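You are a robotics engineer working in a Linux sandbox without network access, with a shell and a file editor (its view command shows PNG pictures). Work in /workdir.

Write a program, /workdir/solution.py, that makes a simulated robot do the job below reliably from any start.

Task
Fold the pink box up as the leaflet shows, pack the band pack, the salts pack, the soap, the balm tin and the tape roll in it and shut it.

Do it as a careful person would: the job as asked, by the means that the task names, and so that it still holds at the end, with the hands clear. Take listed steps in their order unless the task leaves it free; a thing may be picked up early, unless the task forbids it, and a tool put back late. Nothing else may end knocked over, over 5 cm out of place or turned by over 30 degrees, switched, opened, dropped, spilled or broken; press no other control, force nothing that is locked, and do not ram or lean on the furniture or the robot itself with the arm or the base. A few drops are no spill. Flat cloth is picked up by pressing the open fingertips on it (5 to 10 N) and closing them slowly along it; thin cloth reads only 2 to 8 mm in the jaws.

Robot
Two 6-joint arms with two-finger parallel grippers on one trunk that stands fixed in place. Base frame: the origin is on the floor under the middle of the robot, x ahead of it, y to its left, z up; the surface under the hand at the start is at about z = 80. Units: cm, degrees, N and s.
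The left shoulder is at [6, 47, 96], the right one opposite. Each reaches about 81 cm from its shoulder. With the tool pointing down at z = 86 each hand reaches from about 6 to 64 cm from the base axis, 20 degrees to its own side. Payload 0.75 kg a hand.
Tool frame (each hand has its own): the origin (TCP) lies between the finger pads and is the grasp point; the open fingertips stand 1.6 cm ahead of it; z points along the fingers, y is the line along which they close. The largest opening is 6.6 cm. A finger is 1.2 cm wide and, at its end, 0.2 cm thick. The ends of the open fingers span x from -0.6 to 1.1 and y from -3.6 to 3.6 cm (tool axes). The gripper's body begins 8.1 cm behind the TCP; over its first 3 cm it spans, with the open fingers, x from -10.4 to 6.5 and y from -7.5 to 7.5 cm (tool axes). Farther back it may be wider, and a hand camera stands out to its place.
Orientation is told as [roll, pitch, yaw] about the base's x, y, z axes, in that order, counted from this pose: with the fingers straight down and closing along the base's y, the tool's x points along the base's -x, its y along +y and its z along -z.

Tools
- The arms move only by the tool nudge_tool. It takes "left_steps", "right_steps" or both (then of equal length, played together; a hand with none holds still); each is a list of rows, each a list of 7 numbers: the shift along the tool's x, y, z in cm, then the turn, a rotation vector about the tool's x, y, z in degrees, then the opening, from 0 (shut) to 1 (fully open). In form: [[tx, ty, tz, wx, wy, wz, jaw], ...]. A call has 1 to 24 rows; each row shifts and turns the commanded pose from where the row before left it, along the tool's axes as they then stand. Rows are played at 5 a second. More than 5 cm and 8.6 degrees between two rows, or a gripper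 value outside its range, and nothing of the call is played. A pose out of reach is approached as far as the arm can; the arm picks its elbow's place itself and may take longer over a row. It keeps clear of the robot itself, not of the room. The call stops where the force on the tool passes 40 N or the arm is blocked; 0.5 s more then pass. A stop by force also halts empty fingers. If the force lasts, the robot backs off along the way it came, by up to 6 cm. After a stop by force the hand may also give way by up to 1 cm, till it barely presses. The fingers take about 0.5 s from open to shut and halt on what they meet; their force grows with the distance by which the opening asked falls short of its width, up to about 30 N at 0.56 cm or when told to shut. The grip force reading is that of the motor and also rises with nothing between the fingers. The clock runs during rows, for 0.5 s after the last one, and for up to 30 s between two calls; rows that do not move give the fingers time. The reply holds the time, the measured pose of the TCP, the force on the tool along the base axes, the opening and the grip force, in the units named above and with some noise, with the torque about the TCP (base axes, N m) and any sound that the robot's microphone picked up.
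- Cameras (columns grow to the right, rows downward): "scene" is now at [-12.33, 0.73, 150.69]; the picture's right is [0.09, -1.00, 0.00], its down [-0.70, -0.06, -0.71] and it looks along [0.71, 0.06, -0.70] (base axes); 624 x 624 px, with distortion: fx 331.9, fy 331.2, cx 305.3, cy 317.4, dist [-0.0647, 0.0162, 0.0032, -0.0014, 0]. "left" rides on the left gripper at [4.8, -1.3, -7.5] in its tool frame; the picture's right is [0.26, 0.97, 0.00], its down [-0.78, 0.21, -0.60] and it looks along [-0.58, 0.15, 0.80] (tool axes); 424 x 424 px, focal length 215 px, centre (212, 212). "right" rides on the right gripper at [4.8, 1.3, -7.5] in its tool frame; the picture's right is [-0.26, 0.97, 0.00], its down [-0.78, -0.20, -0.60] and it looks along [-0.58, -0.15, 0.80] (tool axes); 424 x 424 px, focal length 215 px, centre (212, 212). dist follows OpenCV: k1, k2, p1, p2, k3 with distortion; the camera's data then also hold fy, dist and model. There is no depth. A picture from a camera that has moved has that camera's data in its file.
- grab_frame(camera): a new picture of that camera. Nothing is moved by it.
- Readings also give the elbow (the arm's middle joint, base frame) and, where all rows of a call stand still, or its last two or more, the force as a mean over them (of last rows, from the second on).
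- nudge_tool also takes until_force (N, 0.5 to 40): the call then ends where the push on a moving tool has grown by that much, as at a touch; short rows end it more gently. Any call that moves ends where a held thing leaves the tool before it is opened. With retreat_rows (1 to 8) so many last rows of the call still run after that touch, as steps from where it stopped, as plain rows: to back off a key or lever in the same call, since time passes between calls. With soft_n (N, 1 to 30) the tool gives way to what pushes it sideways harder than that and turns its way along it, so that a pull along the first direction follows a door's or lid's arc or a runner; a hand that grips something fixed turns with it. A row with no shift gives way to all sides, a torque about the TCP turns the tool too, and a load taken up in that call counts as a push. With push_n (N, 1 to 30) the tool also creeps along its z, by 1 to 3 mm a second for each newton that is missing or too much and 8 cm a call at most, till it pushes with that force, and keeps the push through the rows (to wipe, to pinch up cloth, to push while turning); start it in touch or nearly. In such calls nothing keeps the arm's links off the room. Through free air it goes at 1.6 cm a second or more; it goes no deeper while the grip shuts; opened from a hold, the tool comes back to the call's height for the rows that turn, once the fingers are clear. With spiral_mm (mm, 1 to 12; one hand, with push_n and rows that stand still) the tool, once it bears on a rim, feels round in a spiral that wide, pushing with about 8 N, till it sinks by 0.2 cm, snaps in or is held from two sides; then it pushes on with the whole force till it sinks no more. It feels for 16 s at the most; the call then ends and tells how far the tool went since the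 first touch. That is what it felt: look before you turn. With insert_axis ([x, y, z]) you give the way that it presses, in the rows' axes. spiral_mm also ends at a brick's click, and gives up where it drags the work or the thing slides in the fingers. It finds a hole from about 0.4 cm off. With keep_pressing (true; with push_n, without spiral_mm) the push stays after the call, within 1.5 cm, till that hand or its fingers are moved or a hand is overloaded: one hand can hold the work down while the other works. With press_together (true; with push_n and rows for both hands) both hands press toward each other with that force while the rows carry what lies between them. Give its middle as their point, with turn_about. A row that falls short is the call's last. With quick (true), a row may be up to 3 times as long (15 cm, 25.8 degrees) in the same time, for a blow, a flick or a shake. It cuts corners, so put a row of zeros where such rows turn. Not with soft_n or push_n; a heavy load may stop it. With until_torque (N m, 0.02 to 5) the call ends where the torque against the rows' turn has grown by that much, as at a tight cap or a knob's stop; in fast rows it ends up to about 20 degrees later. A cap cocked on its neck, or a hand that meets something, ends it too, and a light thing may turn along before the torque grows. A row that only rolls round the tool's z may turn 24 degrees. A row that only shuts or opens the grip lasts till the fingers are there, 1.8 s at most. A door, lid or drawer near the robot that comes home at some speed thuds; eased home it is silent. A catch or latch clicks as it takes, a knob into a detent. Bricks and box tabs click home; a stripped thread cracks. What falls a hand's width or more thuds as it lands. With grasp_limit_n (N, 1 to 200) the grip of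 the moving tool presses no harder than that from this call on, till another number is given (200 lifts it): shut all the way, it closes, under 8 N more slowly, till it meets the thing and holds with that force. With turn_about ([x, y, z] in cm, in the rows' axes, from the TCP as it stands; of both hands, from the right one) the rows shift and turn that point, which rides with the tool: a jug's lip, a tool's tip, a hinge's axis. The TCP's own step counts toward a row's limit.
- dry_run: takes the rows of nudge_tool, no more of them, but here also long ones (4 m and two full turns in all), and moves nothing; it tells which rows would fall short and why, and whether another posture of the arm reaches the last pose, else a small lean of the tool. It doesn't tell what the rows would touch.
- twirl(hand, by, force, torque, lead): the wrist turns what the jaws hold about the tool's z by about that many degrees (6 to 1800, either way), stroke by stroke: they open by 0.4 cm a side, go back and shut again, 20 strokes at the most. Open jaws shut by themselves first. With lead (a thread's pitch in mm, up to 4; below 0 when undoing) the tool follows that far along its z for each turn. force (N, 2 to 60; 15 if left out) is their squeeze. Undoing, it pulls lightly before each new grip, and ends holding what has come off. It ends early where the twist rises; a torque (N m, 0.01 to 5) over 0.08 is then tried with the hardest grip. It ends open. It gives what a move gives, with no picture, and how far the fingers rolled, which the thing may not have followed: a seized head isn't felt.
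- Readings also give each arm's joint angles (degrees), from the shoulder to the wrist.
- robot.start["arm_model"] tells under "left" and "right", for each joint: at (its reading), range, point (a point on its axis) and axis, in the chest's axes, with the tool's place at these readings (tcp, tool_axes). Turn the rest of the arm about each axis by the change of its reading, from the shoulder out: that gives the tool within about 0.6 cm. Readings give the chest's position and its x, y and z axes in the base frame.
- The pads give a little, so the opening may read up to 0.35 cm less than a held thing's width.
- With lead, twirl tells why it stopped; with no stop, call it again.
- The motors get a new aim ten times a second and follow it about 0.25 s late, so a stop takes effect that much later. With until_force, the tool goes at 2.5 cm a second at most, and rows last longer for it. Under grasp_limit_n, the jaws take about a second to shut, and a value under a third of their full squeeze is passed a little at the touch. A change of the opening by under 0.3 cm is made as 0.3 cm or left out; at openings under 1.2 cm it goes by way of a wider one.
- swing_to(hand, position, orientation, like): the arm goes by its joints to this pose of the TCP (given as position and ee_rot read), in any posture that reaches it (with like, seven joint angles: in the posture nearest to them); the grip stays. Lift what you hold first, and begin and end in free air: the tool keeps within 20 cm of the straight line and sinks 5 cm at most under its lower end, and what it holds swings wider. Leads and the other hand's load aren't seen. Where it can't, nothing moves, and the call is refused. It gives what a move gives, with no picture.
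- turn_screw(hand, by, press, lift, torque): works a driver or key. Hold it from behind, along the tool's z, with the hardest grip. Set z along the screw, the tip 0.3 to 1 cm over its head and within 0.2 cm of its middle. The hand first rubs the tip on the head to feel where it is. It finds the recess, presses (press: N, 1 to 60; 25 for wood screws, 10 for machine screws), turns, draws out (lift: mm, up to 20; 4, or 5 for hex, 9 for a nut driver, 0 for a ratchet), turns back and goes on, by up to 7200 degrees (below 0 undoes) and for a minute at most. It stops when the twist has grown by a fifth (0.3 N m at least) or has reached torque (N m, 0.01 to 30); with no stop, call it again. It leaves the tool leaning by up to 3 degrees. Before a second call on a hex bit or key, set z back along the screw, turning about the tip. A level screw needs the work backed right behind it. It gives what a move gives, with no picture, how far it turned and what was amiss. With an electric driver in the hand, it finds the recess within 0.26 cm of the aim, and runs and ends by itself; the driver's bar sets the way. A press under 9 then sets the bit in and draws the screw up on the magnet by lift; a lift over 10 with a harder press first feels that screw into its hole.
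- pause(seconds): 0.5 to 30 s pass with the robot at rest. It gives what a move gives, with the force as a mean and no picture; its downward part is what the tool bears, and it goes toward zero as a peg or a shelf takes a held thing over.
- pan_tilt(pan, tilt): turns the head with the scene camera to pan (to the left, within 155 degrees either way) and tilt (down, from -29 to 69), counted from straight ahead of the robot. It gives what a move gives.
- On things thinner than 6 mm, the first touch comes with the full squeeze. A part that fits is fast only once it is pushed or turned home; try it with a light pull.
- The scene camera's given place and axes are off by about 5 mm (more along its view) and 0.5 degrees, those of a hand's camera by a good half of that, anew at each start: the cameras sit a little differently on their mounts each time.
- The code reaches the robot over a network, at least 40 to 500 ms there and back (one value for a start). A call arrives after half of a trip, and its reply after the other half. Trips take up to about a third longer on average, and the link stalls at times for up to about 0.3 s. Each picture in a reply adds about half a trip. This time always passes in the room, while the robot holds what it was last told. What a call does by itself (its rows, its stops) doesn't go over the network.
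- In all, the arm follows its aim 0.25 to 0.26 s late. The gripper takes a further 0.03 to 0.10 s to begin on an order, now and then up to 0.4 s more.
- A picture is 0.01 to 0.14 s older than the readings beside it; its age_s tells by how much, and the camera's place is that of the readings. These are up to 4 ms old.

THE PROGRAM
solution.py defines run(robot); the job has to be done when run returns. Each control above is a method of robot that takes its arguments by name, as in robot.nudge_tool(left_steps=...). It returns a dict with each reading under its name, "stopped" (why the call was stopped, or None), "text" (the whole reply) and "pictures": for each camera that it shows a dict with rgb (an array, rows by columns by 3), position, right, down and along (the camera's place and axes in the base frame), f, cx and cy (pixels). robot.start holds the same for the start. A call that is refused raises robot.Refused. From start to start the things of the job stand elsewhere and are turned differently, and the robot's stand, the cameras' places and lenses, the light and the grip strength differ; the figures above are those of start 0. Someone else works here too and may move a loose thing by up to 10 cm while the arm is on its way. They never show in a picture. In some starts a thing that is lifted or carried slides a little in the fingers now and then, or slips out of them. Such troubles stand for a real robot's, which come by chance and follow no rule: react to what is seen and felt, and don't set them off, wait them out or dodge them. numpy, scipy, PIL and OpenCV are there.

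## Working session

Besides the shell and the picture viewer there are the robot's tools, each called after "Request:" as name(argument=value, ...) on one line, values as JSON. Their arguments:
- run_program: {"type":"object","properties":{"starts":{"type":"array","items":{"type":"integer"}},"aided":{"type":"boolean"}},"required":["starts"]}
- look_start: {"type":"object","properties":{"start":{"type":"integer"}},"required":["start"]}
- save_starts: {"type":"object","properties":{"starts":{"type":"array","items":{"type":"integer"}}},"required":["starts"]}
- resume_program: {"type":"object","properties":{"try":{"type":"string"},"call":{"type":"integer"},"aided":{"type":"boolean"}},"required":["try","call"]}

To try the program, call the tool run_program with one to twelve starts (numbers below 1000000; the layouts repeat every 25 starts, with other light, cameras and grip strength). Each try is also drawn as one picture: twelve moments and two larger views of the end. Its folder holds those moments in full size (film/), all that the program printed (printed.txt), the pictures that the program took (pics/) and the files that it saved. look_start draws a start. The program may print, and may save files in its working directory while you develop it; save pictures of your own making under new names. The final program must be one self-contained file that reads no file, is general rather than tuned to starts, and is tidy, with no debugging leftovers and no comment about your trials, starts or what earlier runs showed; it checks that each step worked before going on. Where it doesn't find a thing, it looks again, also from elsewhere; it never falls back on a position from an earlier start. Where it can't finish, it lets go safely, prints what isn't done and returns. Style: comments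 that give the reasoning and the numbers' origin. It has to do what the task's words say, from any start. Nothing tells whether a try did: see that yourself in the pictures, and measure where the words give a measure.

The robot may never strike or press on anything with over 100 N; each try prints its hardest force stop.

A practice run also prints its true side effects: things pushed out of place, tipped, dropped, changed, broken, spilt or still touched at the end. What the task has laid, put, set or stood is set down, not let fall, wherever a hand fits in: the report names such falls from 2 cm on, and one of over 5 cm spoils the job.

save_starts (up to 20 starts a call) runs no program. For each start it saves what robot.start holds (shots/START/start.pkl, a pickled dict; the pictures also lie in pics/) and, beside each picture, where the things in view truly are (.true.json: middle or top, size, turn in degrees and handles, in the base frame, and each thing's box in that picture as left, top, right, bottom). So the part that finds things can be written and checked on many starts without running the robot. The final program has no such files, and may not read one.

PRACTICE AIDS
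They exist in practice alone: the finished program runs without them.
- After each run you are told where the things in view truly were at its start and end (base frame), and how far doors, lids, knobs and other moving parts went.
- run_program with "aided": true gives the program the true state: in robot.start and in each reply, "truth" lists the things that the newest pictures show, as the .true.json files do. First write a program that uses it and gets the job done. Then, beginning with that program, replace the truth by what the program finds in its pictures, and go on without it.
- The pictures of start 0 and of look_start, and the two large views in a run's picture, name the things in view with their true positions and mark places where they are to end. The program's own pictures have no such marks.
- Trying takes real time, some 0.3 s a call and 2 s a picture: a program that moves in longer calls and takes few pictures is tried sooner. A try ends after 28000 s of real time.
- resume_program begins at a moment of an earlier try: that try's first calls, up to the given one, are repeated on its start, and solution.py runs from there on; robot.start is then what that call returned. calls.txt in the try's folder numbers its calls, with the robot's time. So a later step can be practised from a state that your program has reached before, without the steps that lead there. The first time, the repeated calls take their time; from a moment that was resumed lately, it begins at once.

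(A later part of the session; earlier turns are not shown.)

View /workdir/v/a.png

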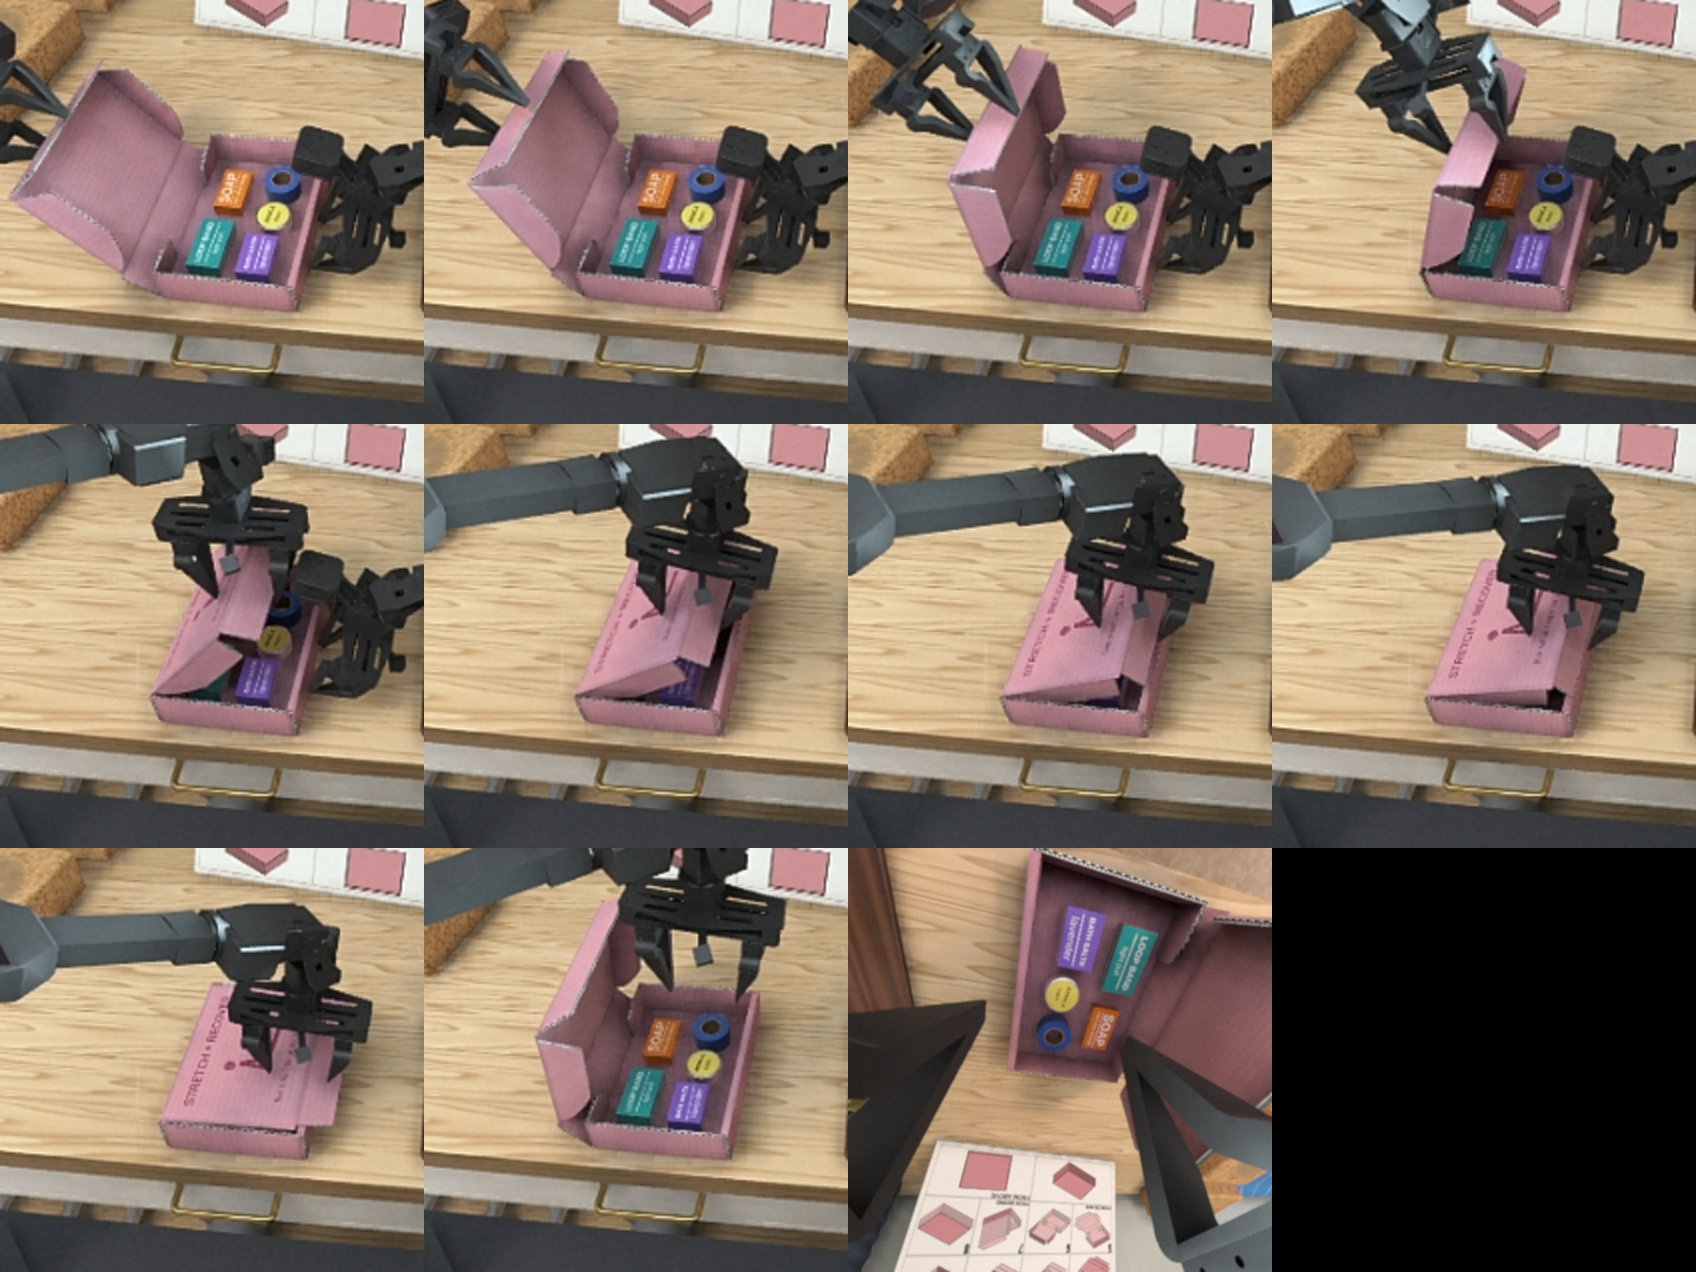

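```bash
cd /workdir && ls && ls runs | tail -5 && wc -l src/*.py && cat mk.sh last.sh lastn.sh
```

```text
dev.py
f.py
geo.py
idn.py
last.sh
lastn.sh
lay.py
mk.sh
mont.py
pics
plot.py
rect.py
rect2.py
runs
shots
solution.py
src
start0
t1.py
t2.py
v
048_start16
049_start16
050_start16
051_start16
052_start16
   59 src/00_head.py
  256 src/10_arm.py
  108 src/20_model.py
  313 src/30_vision.py
  112 src/35_goods.py
   98 src/40_moves.py
  284 src/50_job.py
   88 src/55_pack.py
   22 src/dbg.py
   73 src/dev_job.py
   20 src/e1.py
   19 src/e2.py
   23 src/e3.py
   58 src/exp_base.py
   46 src/kin.py
   33 src/lib0.py
   24 src/x1.py
   36 src/x10.py
   10 src/x11.py
   28 src/x12.py
   45 src/x2.py
   34 src/x3.py
   12 src/x4.py
    6 src/x5.py
   25 src/x6.py
   19 src/x7.py
   36 src/x8.py
   11 src/x9.py
 1898 total
plain arc (l=10) + right stop breaks BACK crease w/o tipping (run 051 'raised' 657: rest b24 l10; flap unbent to 84 as tilt lagged 15).
cd /workdir; cat src/[0-5]*.py src/dbg.py src/dev_job.py src/$1.py > solution.py
cd /workdir; d=$(ls -d runs/* | tail -1); echo $d; grep -v '^          *$' $d/printed.txt | cut -c1-260 | tail -${1:-60}; cp $d/sheet.png v/a.png 2>/dev/null
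cd /workdir; for d in $(ls -d runs/* | tail -$1); do echo "#### $d"; grep -v '^          *$' $d/printed.txt | grep -E "${3:-.}" | cut -c1-220 | tail -${2:-60}; done
```

```bash
cd /workdir && cat src/00_head.py src/10_arm.py src/20_model.py
```

```text
import math
import re

import cv2
import numpy as np
from scipy.spatial.transform import Rotation

TABLE = 80.0            # height of the bench top, cm
OPEN = 6.6              # largest opening of the jaws, cm
TIP = np.array([0.3, 0.0, 1.6])         # midway between the fingertips, in tool axes
DOWN = np.diag([-1.0, 1.0, -1.0])       # tool axes at orientation [0, 0, 0]
X, Y, Z = np.eye(3)


class Trouble(Exception):
    """A step did not work and cannot be put right."""


# ---------------------------------------------------------------- geometry

def rot(v):
    """Rotation matrix of a rotation vector in radians."""
    a = math.sqrt(v[0] * v[0] + v[1] * v[1] + v[2] * v[2])
    if a < 1e-12:
        return np.eye(3)
    x, y, z = v[0] / a, v[1] / a, v[2] / a
    c, s = math.cos(a), math.sin(a)
    k = 1 - c
    return np.array([[c + x * x * k, x * y * k - z * s, x * z * k + y * s],
                     [x * y * k + z * s, c + y * y * k, y * z * k - x * s],
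                     [x * z * k - y * s, y * z * k + x * s, c + z * z * k]])


def turn(axis, degrees):
    return rot(unit(axis) * math.radians(degrees))


def rotvec(R):
    return Rotation.from_matrix(R).as_rotvec()


def unit(v):
    v = np.asarray(v, float)
    return v / np.linalg.norm(v)


def orthonormal(R):
    u, _, vt = np.linalg.svd(R)
    return u @ vt


def wrap(degrees, period=360.0):
    return (degrees + period / 2) % period - period / 2


def vec(*values):
    return np.array(values, float)


# ---------------------------------------------------------------- the arms

HAND = 21.7                     # cm from the wrist to the fingertips
MOVING = [0, 1, 3, 4, 5, 6]     # the third of the seven listed joints is rigid
STIFFNESS = 100 * vec(140, 280, 240, 30, 50, 20)     # N cm a radian, from pressing on the bench


class Chain:
    """Kinematics of one arm, from robot.start["arm_model"]."""

    def __init__(self, model, chest):
        self.at = np.radians(np.array(model["at"])[MOVING])
        self.range = np.radians(np.array(model["range"])[MOVING])
        self.point = np.array(model["point"])[MOVING] + chest
        self.axis = np.array([unit(model["axis"][j]) for j in MOVING])
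        self.tcp = np.array(model["tcp"]) + chest
        self.R = orthonormal(np.array(model["tool_axes"]).T)
        self.shoulder = self.point[1]

    def forward(self, q):
        """TCP, tool axes, joint axes and joint places at the joint angles q."""
        R, t = np.eye(3), np.zeros(3)
        axes, points = [], []
        for a, p, d in zip(self.axis, self.point, q - self.at):
            axes.append(R @ a)
            points.append(R @ p + t)
            step = rot(a * d)
            R, t = R @ step, R @ (p - step @ p) + t
        return R @ self.tcp + t, R @ self.R, np.array(axes), np.array(points)

    def inverse(self, p, R, q):
        """Joint angles near q for a pose, and by how much they miss it (cm)."""
        q = q.copy()
        for _ in range(40):
            p1, R1, axes, points = self.forward(q)
            # A turn counts with the 20 cm from the wrist to the TCP.
            miss = np.r_[p - p1, 20 * rotvec(R @ R1.T)]
            if np.abs(miss).max() < 2e-3:
                break
            J = np.vstack([np.cross(axes, p1 - points).T, 20 * axes.T])
            d = np.linalg.solve(J.T @ J + 0.3 * np.eye(6), J.T @ miss)
            q = np.clip(q + d * min(1, 0.4 / (np.abs(d).max() + 1e-12)), *self.range.T)
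        return q, float(np.linalg.norm(miss))


class Pose:
    """The place of the point midway between the fingertips, the tool's axes, the opening (cm).

    press (N) is the push down on the bench; squeeze (cm) is how far the opening that is
    asked for falls short of the true one.
    """

    def __init__(self, tip, R, gap, press=0.0, squeeze=0.0):
        self.tip, self.R, self.gap = np.array(tip, float), R, gap
        self.press, self.squeeze = press, squeeze

    def but(self, shift=0.0, **changes):
        other = Pose(**dict(vars(self), **changes))
        other.tip += shift
        return other

    def toward(self, other, f):
        blend = {k: (1 - f) * v + f * getattr(other, k) for k, v in vars(self).items()}
        return Pose(**dict(blend, R=rot(f * rotvec(other.R @ self.R.T)) @ self.R))


class Arm:
    """One arm, driven in true coordinates.

    Two things stand between a command and the fingertips. Each joint trails its
    command by a dead band, which is learnt from the readings and added ahead of time.
    And the readings are off by a turn and a shift, which the hand camera measures.
    """

    def __init__(self, robot, name):
        self.robot, self.name = robot, name
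        start = robot.start
        self.chain = Chain(start["arm_model"][name], np.array(start["chest position"]))
        self.take(start)
        self.command = self.chain.forward(self.q)[:2]
        self.q_command = self.q.copy()
        self.learnt = np.zeros((2, 6))
        self.twist, self.offset = np.eye(3), np.zeros(3)    # true pose from read pose
        self.mount = np.zeros(3)        # the camera's true place less its given one, tool axes
        self.goal = self.pose()

    def take(self, reply):
        self.reply = reply
        self.read_p = np.array(reply[self.name + "_position"], float)
        self.read_R = Rotation.from_euler(
            "xyz", reply[self.name + "_ee_rot"], degrees=True).as_matrix() @ DOWN
        self.width = reply[self.name + "_grip_width"]
        rough = np.radians(np.array(reply[self.name + "_joint angles"])[MOVING])
        self.q = self.chain.inverse(self.read_p, self.read_R, rough)[0]

    def pose(self):
        R = self.twist @ self.read_R
        return Pose(self.read_p + self.offset + R @ TIP, R, self.width)

    def solve(self, pose, q):
        return self.chain.inverse(pose.tip - pose.R @ TIP - self.offset, self.twist.T @ pose.R, q)

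    def load(self, pose, q):
        """Lead of the command over each joint that makes the pose's push."""
        tcp, R, axes, points = self.chain.forward(q)
        return -pose.press * np.cross(axes, tcp + R @ TIP - points)[:, 2] / STIFFNESS

    def band(self, q):
        """Lead of the command over each joint as it moves down (row 0) or up (row 1).

        Measured in slow steps. The shoulder's friction grows with the arm's reach.
        """
        wrist = self.chain.forward(q)[3][4]
        reach = np.linalg.norm((wrist - self.chain.shoulder)[:2])
        lift = max(0.7, 1.4 + 0.06 * (reach - 38))
        return self.learnt + np.radians([[-0.2, -lift, -0.5, -0.35, -0.45, -0.3],
                                         [0.2, 0.6, 0.55, 0.35, 0.45, 0.3]])

    def plan(self, poses, speed):
        """Rows that lead through the poses; a row takes 0.2 s and speed is in cm/s."""
        path, last = [], self.goal
        for pose in poses:
            # A turn moves the wrist, 20 cm behind the tips, about 0.35 cm a degree.
            angle = math.degrees(np.linalg.norm(rotvec(pose.R @ last.R.T)))
            way = np.linalg.norm(pose.tip - last.tip)
            n = max(1, math.ceil(max(way, 0.2 * angle) / (0.2 * speed) - 0.01),
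                    math.ceil(angle / 6.5), math.ceil(way / 3))
            path += [last.toward(pose, (i + 1) / n) for i in range(n)]
            last = pose
        rows, states = [], []
        # An arm that presses is bent out of the pose, and must not try to get back to it.
        q = self.solve(self.goal, self.q)[0] if self.goal.press else self.q
        p0, R0 = self.command
        lead = self.q_command - q - self.load(self.goal, q)
        rising, turned = self.goal.press > 0 > lead[1], q[1]
        for pose in path:
            q1, miss = self.solve(pose, q)
            if miss > 0.1 or q1[2] < math.radians(12):
                raise Trouble("a pose is out of the %s arm's reach" % self.name)
            band = self.band(q1)
            moves = np.abs(q1 - q) > math.radians(0.05)
            lead = np.where(moves, np.where(q1 > q, band[1], band[0]), np.clip(lead, *band))
            if not -math.radians(0.25) < q1[1] - turned < math.radians(0.05):
                rising, turned = q1[1] < turned, q1[1]
            if pose.press > 0:
                # A shoulder at rest would swallow the push, and a rising one, given its
                # whole lead, would lift the fingertip off: both err toward pressing harder.
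                lead[1] = band[0, 1] * max(0.25, 1 - pose.press / 13) if rising else band[1, 1]
            q_command = q1 + lead + self.load(pose, q1)
            q = np.where(moves, q1, q)
            p1, R1 = self.chain.forward(q_command)[:2]
            spin = rotvec(R0.T @ R1)
            n = max(math.ceil(np.linalg.norm(p1 - p0) / 4.9),
                    math.ceil(math.degrees(np.linalg.norm(spin)) / 8.5), 1)
            for i in range(n):
                Ri = R0 @ rot(spin * i / n)
                rows.append([float(v) for v in (*(Ri.T @ (p1 - p0) / n), *np.degrees(spin / n),
                                                min(1.0, max(0.0, (pose.gap - pose.squeeze) / OPEN)))])
                states.append((q_command, pose))
            p0, R0 = p1, R1
        return rows, states

    def posture(self, pose):
        """Joint angles for a pose, with the elbow up and the wrist bent down."""
        q = np.radians([30.0, 25, 95, 0, 55, 30])
        wrist = pose.tip - HAND * pose.R[:, 2]
        pointing = rotvec(Rotation.align_vectors(pose.R[:, 2], -Z)[0].as_matrix())
        for f in (0.0, 0.35, 0.7, 1.0):
            R = rot(f * pointing) @ DOWN
            q = self.solve(Pose(wrist + HAND * R[:, 2], R, 0), q)[0]
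        _, R, axes, _ = self.chain.forward(q)
        q[5] = math.radians(wrap(math.degrees(q[5] + rotvec(self.twist.T @ pose.R @ R.T) @ axes[5])))
        return self.solve(pose, q)

    def ease(self, poses):
        """Degrees left to the nearest awkward posture along a path; below 0 it is no good.

        Awkward are a joint's stop, an elbow near straight and a wrist near straight,
        where the forearm and the hand would have to spin against each other.
        """
        q, miss = self.posture(poses[0])
        least = math.inf
        for pose in poses:
            q, miss = self.solve(pose, q)
            if miss > 0.1:
                return -90 - miss
            a, (low, high) = np.degrees(q), np.degrees(self.chain.range.T)
            least = min(least, (a - low).min() - 6, (high - a).min() - 6, a[2] - 22, abs(a[4]) - 14)
        return least

    def travel(self, pose, over, speed=22.0, carrying=False):
        """Go to a pose through free air, with the fingertips at the height over or higher."""
        start = self.goal.but(press=0.0, squeeze=0.0)
        up, down = (p.but(Z * max(0.0, over - p.tip[2])) for p in (start, pose))
        q0, (q1, miss) = self.solve(up, self.q)[0], self.posture(down)
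        if miss > 0.1:
            raise Trouble("a pose is out of the %s arm's reach" % self.name)
        # The joints are blended, so that the hand rolls the way its stops allow.
        n = 1 + int(np.abs(q1 - q0).max() / math.radians(20))
        path = [up] if up.tip[2] > start.tip[2] + 0.2 else []
        for f in np.arange(1, n + 1) / n:
            R = self.twist @ self.chain.forward(q0 + f * (q1 - q0))[1]
            path.append(up.toward(down, f).but(R=R))
        if down.tip[2] > pose.tip[2] + 0.2:
            path.append(pose)
        if not self.move(*path, speed=speed, carrying=carrying):
            raise Trouble("the %s arm was stopped on its way" % self.name)

    def move(self, *poses, speed=12.0, rest=0, carrying=False, **options):
        """Go through the poses; rest adds so many rows that stand still.

        Returns whether it got through. The robot also stops when a grip goes slack,
        which matters only while it is carrying something.
        """
        rows, states = self.plan(poses, speed)
        rows += [[0.0] * 6 + rows[-1][6:]] * rest
        states += states[-1:] * rest
        for i in range(0, len(rows), 24):
            self.take(self.robot.nudge_tool(**{self.name + "_steps": rows[i:i + 24]}, **options))
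            self.q_command, self.goal = states[min(i + 24, len(rows)) - 1]
            self.command = self.chain.forward(self.q_command)[:2]
            stopped = self.reply["stopped"]
            if stopped or "out of reach" in self.reply["text"]:
                # The robot has dropped its command and holds where it is.
                self.q_command = self.q.copy()
                self.command = self.chain.forward(self.q)[:2]
                self.goal = self.pose().but(gap=self.goal.gap)
                slack = re.search(r"row (\d+).*left the tool", stopped or "")
                if carrying or not slack:
                    return False
                left_over = [pose for _, pose in states[i + int(slack.group(1)) - 1:]]
                return self.move(*left_over, speed=speed, **options)
        return True

    def settle(self, within=0.08, tries=4):
        """Close in on the goal in free air, and learn the dead bands on the way."""
        for _ in range(tries):
            now = self.pose()
            angle = np.linalg.norm(rotvec(self.goal.R @ now.R.T))
            if np.linalg.norm(now.tip - self.goal.tip) + 3 * angle < within + 0.02:
                return
            before = self.q
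            wanted = self.solve(self.goal, before)[0] - before
            self.move(self.goal)
            band, lead = self.band(self.q), self.q_command - self.q
            for j in np.flatnonzero(np.abs(wanted) > math.radians(0.05)):
                side = int(wanted[j] > 0)
                self.learnt[side, j] += 0.7 * np.clip(lead[j] - band[side, j], -0.01, 0.01)

    def wait(self, seconds):
        self.take(self.robot.pause(seconds=seconds))

    def grip(self, gap, **options):
        return self.move(self.goal.but(gap=gap), **options)


# ---------------------------------------------------------------- the blank

# The blank in its own frame, in cm, measured on pictures of it: the origin is under the
# middle of the floor, y points to the lid and x along the front wall. Panels that come
# in pairs end in "-" or "+" after the sign of their x.
CARD = 0.3
HALF_X, FRONT_Y, BACK_Y = 11.15, -8.17, 8.15        # the creases round the floor
WALL = 4.9
EAR_Y, TOP_Y, INNER_Y, INNER_END = 7.83, -13.07, -13.73, -18.5
LID_Y, LID_X, FLAP_Y, FLAP_END, WING_END = 13.06, 10.78, 28.35, 32.4, 14.9


class Panel:
    """A stiff panel. Its outline starts with the two ends of its crease."""

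    def __init__(self, parent, outline, joined=(), marks=()):
        self.parent, self.outline = parent, np.array(outline, float)
        a, b = self.outline[:2]
        along = unit(b - a)
        out = vec(-along[1], along[0])
        if out @ (self.outline.mean(0) - a) < 0:
            out = -out
        self.pivot = vec(*(a + b) / 2, CARD / 2)
        self.out = vec(*out, 0)
        self.axis = np.cross(self.out, Z)       # a positive angle lifts the panel
        self.length = ((self.outline - a) @ out).max()
        self.hull = cv2.convexHull(self.outline.astype(np.float32))[:, 0].astype(float)
        # Cut edges and creases, each as two ends and the direction away from the card.
        self.cuts, self.creases = [], []
        for i, a in enumerate(self.outline):
            b = self.outline[(i + 1) % len(self.outline)]
            n = unit(vec(b[1] - a[1], a[0] - b[0]))
            if n @ (a - self.outline.mean(0)) < 0:
                n = -n
            if i == 0 and parent:
                self.creases.append((a, b, n))
            elif i not in joined:
                self.cuts.append((a, b, n))
        self.cuts += [tuple(np.array(v, float) for v in mark) for mark in marks]


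def make_panels():
    def across(x0, y0, x1, y1):
        return [(-x0, y0), (x0, y0), (x1, y1), (-x1, y1)]

    slots = [mark for s in (-1, 1) for mark in (
        ((4.25 * s, -7.37), (7.85 * s, -7.37), (0, -1)),
        ((4.25 * s, -7.82), (7.85 * s, -7.82), (0, 1)))]
    panels = {
        "floor": Panel(None, across(HALF_X, FRONT_Y, HALF_X, BACK_Y), range(4), slots),
        "front": Panel("floor", across(11.28, FRONT_Y, 11.28, TOP_Y), [2]),
        "top": Panel("front", across(10.8, TOP_Y, 10.78, INNER_Y), [2]),
        "inner": Panel("top", across(10.78, INNER_Y, 10.55, INNER_END), [2], [
            ((x0, y), (x1, y), (0, -1)) for x0, x1, y in (
                (-10.5, -7.9, INNER_END), (-7.5, -4.6, -18.8), (-4.2, 4.2, INNER_END),
                (4.6, 7.5, -18.8), (7.9, 10.5, INNER_END))]),
        "back": Panel("floor", across(11.25, BACK_Y, 11.25, LID_Y), [2]),
        "lid": Panel("back", across(LID_X, LID_Y, LID_X, FLAP_Y), range(4)),
        "flap": Panel("lid", across(10.35, FLAP_Y, 9.2, FLAP_END))}
    for s, tag in ((-1, "-"), (1, "+")):
        def mirrored(*points):
            return [(s * x, y) for x, y in points]
        panels["side" + tag] = Panel("floor", mirrored(
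            (HALF_X, -EAR_Y), (HALF_X, EAR_Y), (16.07, EAR_Y), (16.07, -EAR_Y)), [1, 3])
        panels["front ear" + tag] = Panel("side" + tag, mirrored(
            (11.42, -EAR_Y), (15.95, -EAR_Y), (15.9, -11.9), (14.9, -13.85), (11.42, -13.85)))
        panels["back ear" + tag] = Panel("side" + tag, mirrored(
            (11.5, EAR_Y), (15.95, EAR_Y), (15.9, 11.5), (14.95, 13.4), (11.5, 13.4)))
        panels["wing" + tag] = Panel("lid", mirrored(
            (LID_X, 13.55), (LID_X, 27.6), (WING_END, 26.1), (WING_END, 18.3), (13.9, 16.0),
            (12.6, 14.45)))
    return panels


PANELS = make_panels()
HINGES = [name for name in PANELS if name != "floor"]


class Box:
    """Where the blank lies and how far each crease is folded (degrees)."""

    def __init__(self, x, y, yaw):
        self.p, self.R = vec(x, y, TABLE), turn(Z, yaw)
        self.angle = dict.fromkeys(HINGES, 0.0)

    def copy(self, **angles):
        other = Box(0, 0, 0)
        other.p, other.R, other.angle = self.p.copy(), self.R.copy(), dict(self.angle, **angles)
        return other

    @property
    def yaw(self):
        return math.degrees(math.atan2(self.R[1, 0], self.R[0, 0]))

    def at(self, x, y, z=0.0):
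        return self.p + self.R @ vec(x, y, z)

    def frames(self):
        """For each panel the turn and shift that take its flat points to the base frame."""
        frames = {"floor": (self.R, self.p)}
        for name in HINGES:
            panel = PANELS[name]
            R, t = frames[panel.parent]
            fold = turn(panel.axis, self.angle[name])
            frames[name] = (R @ fold, R @ (panel.pivot - fold @ panel.pivot) + t)
        return frames
```

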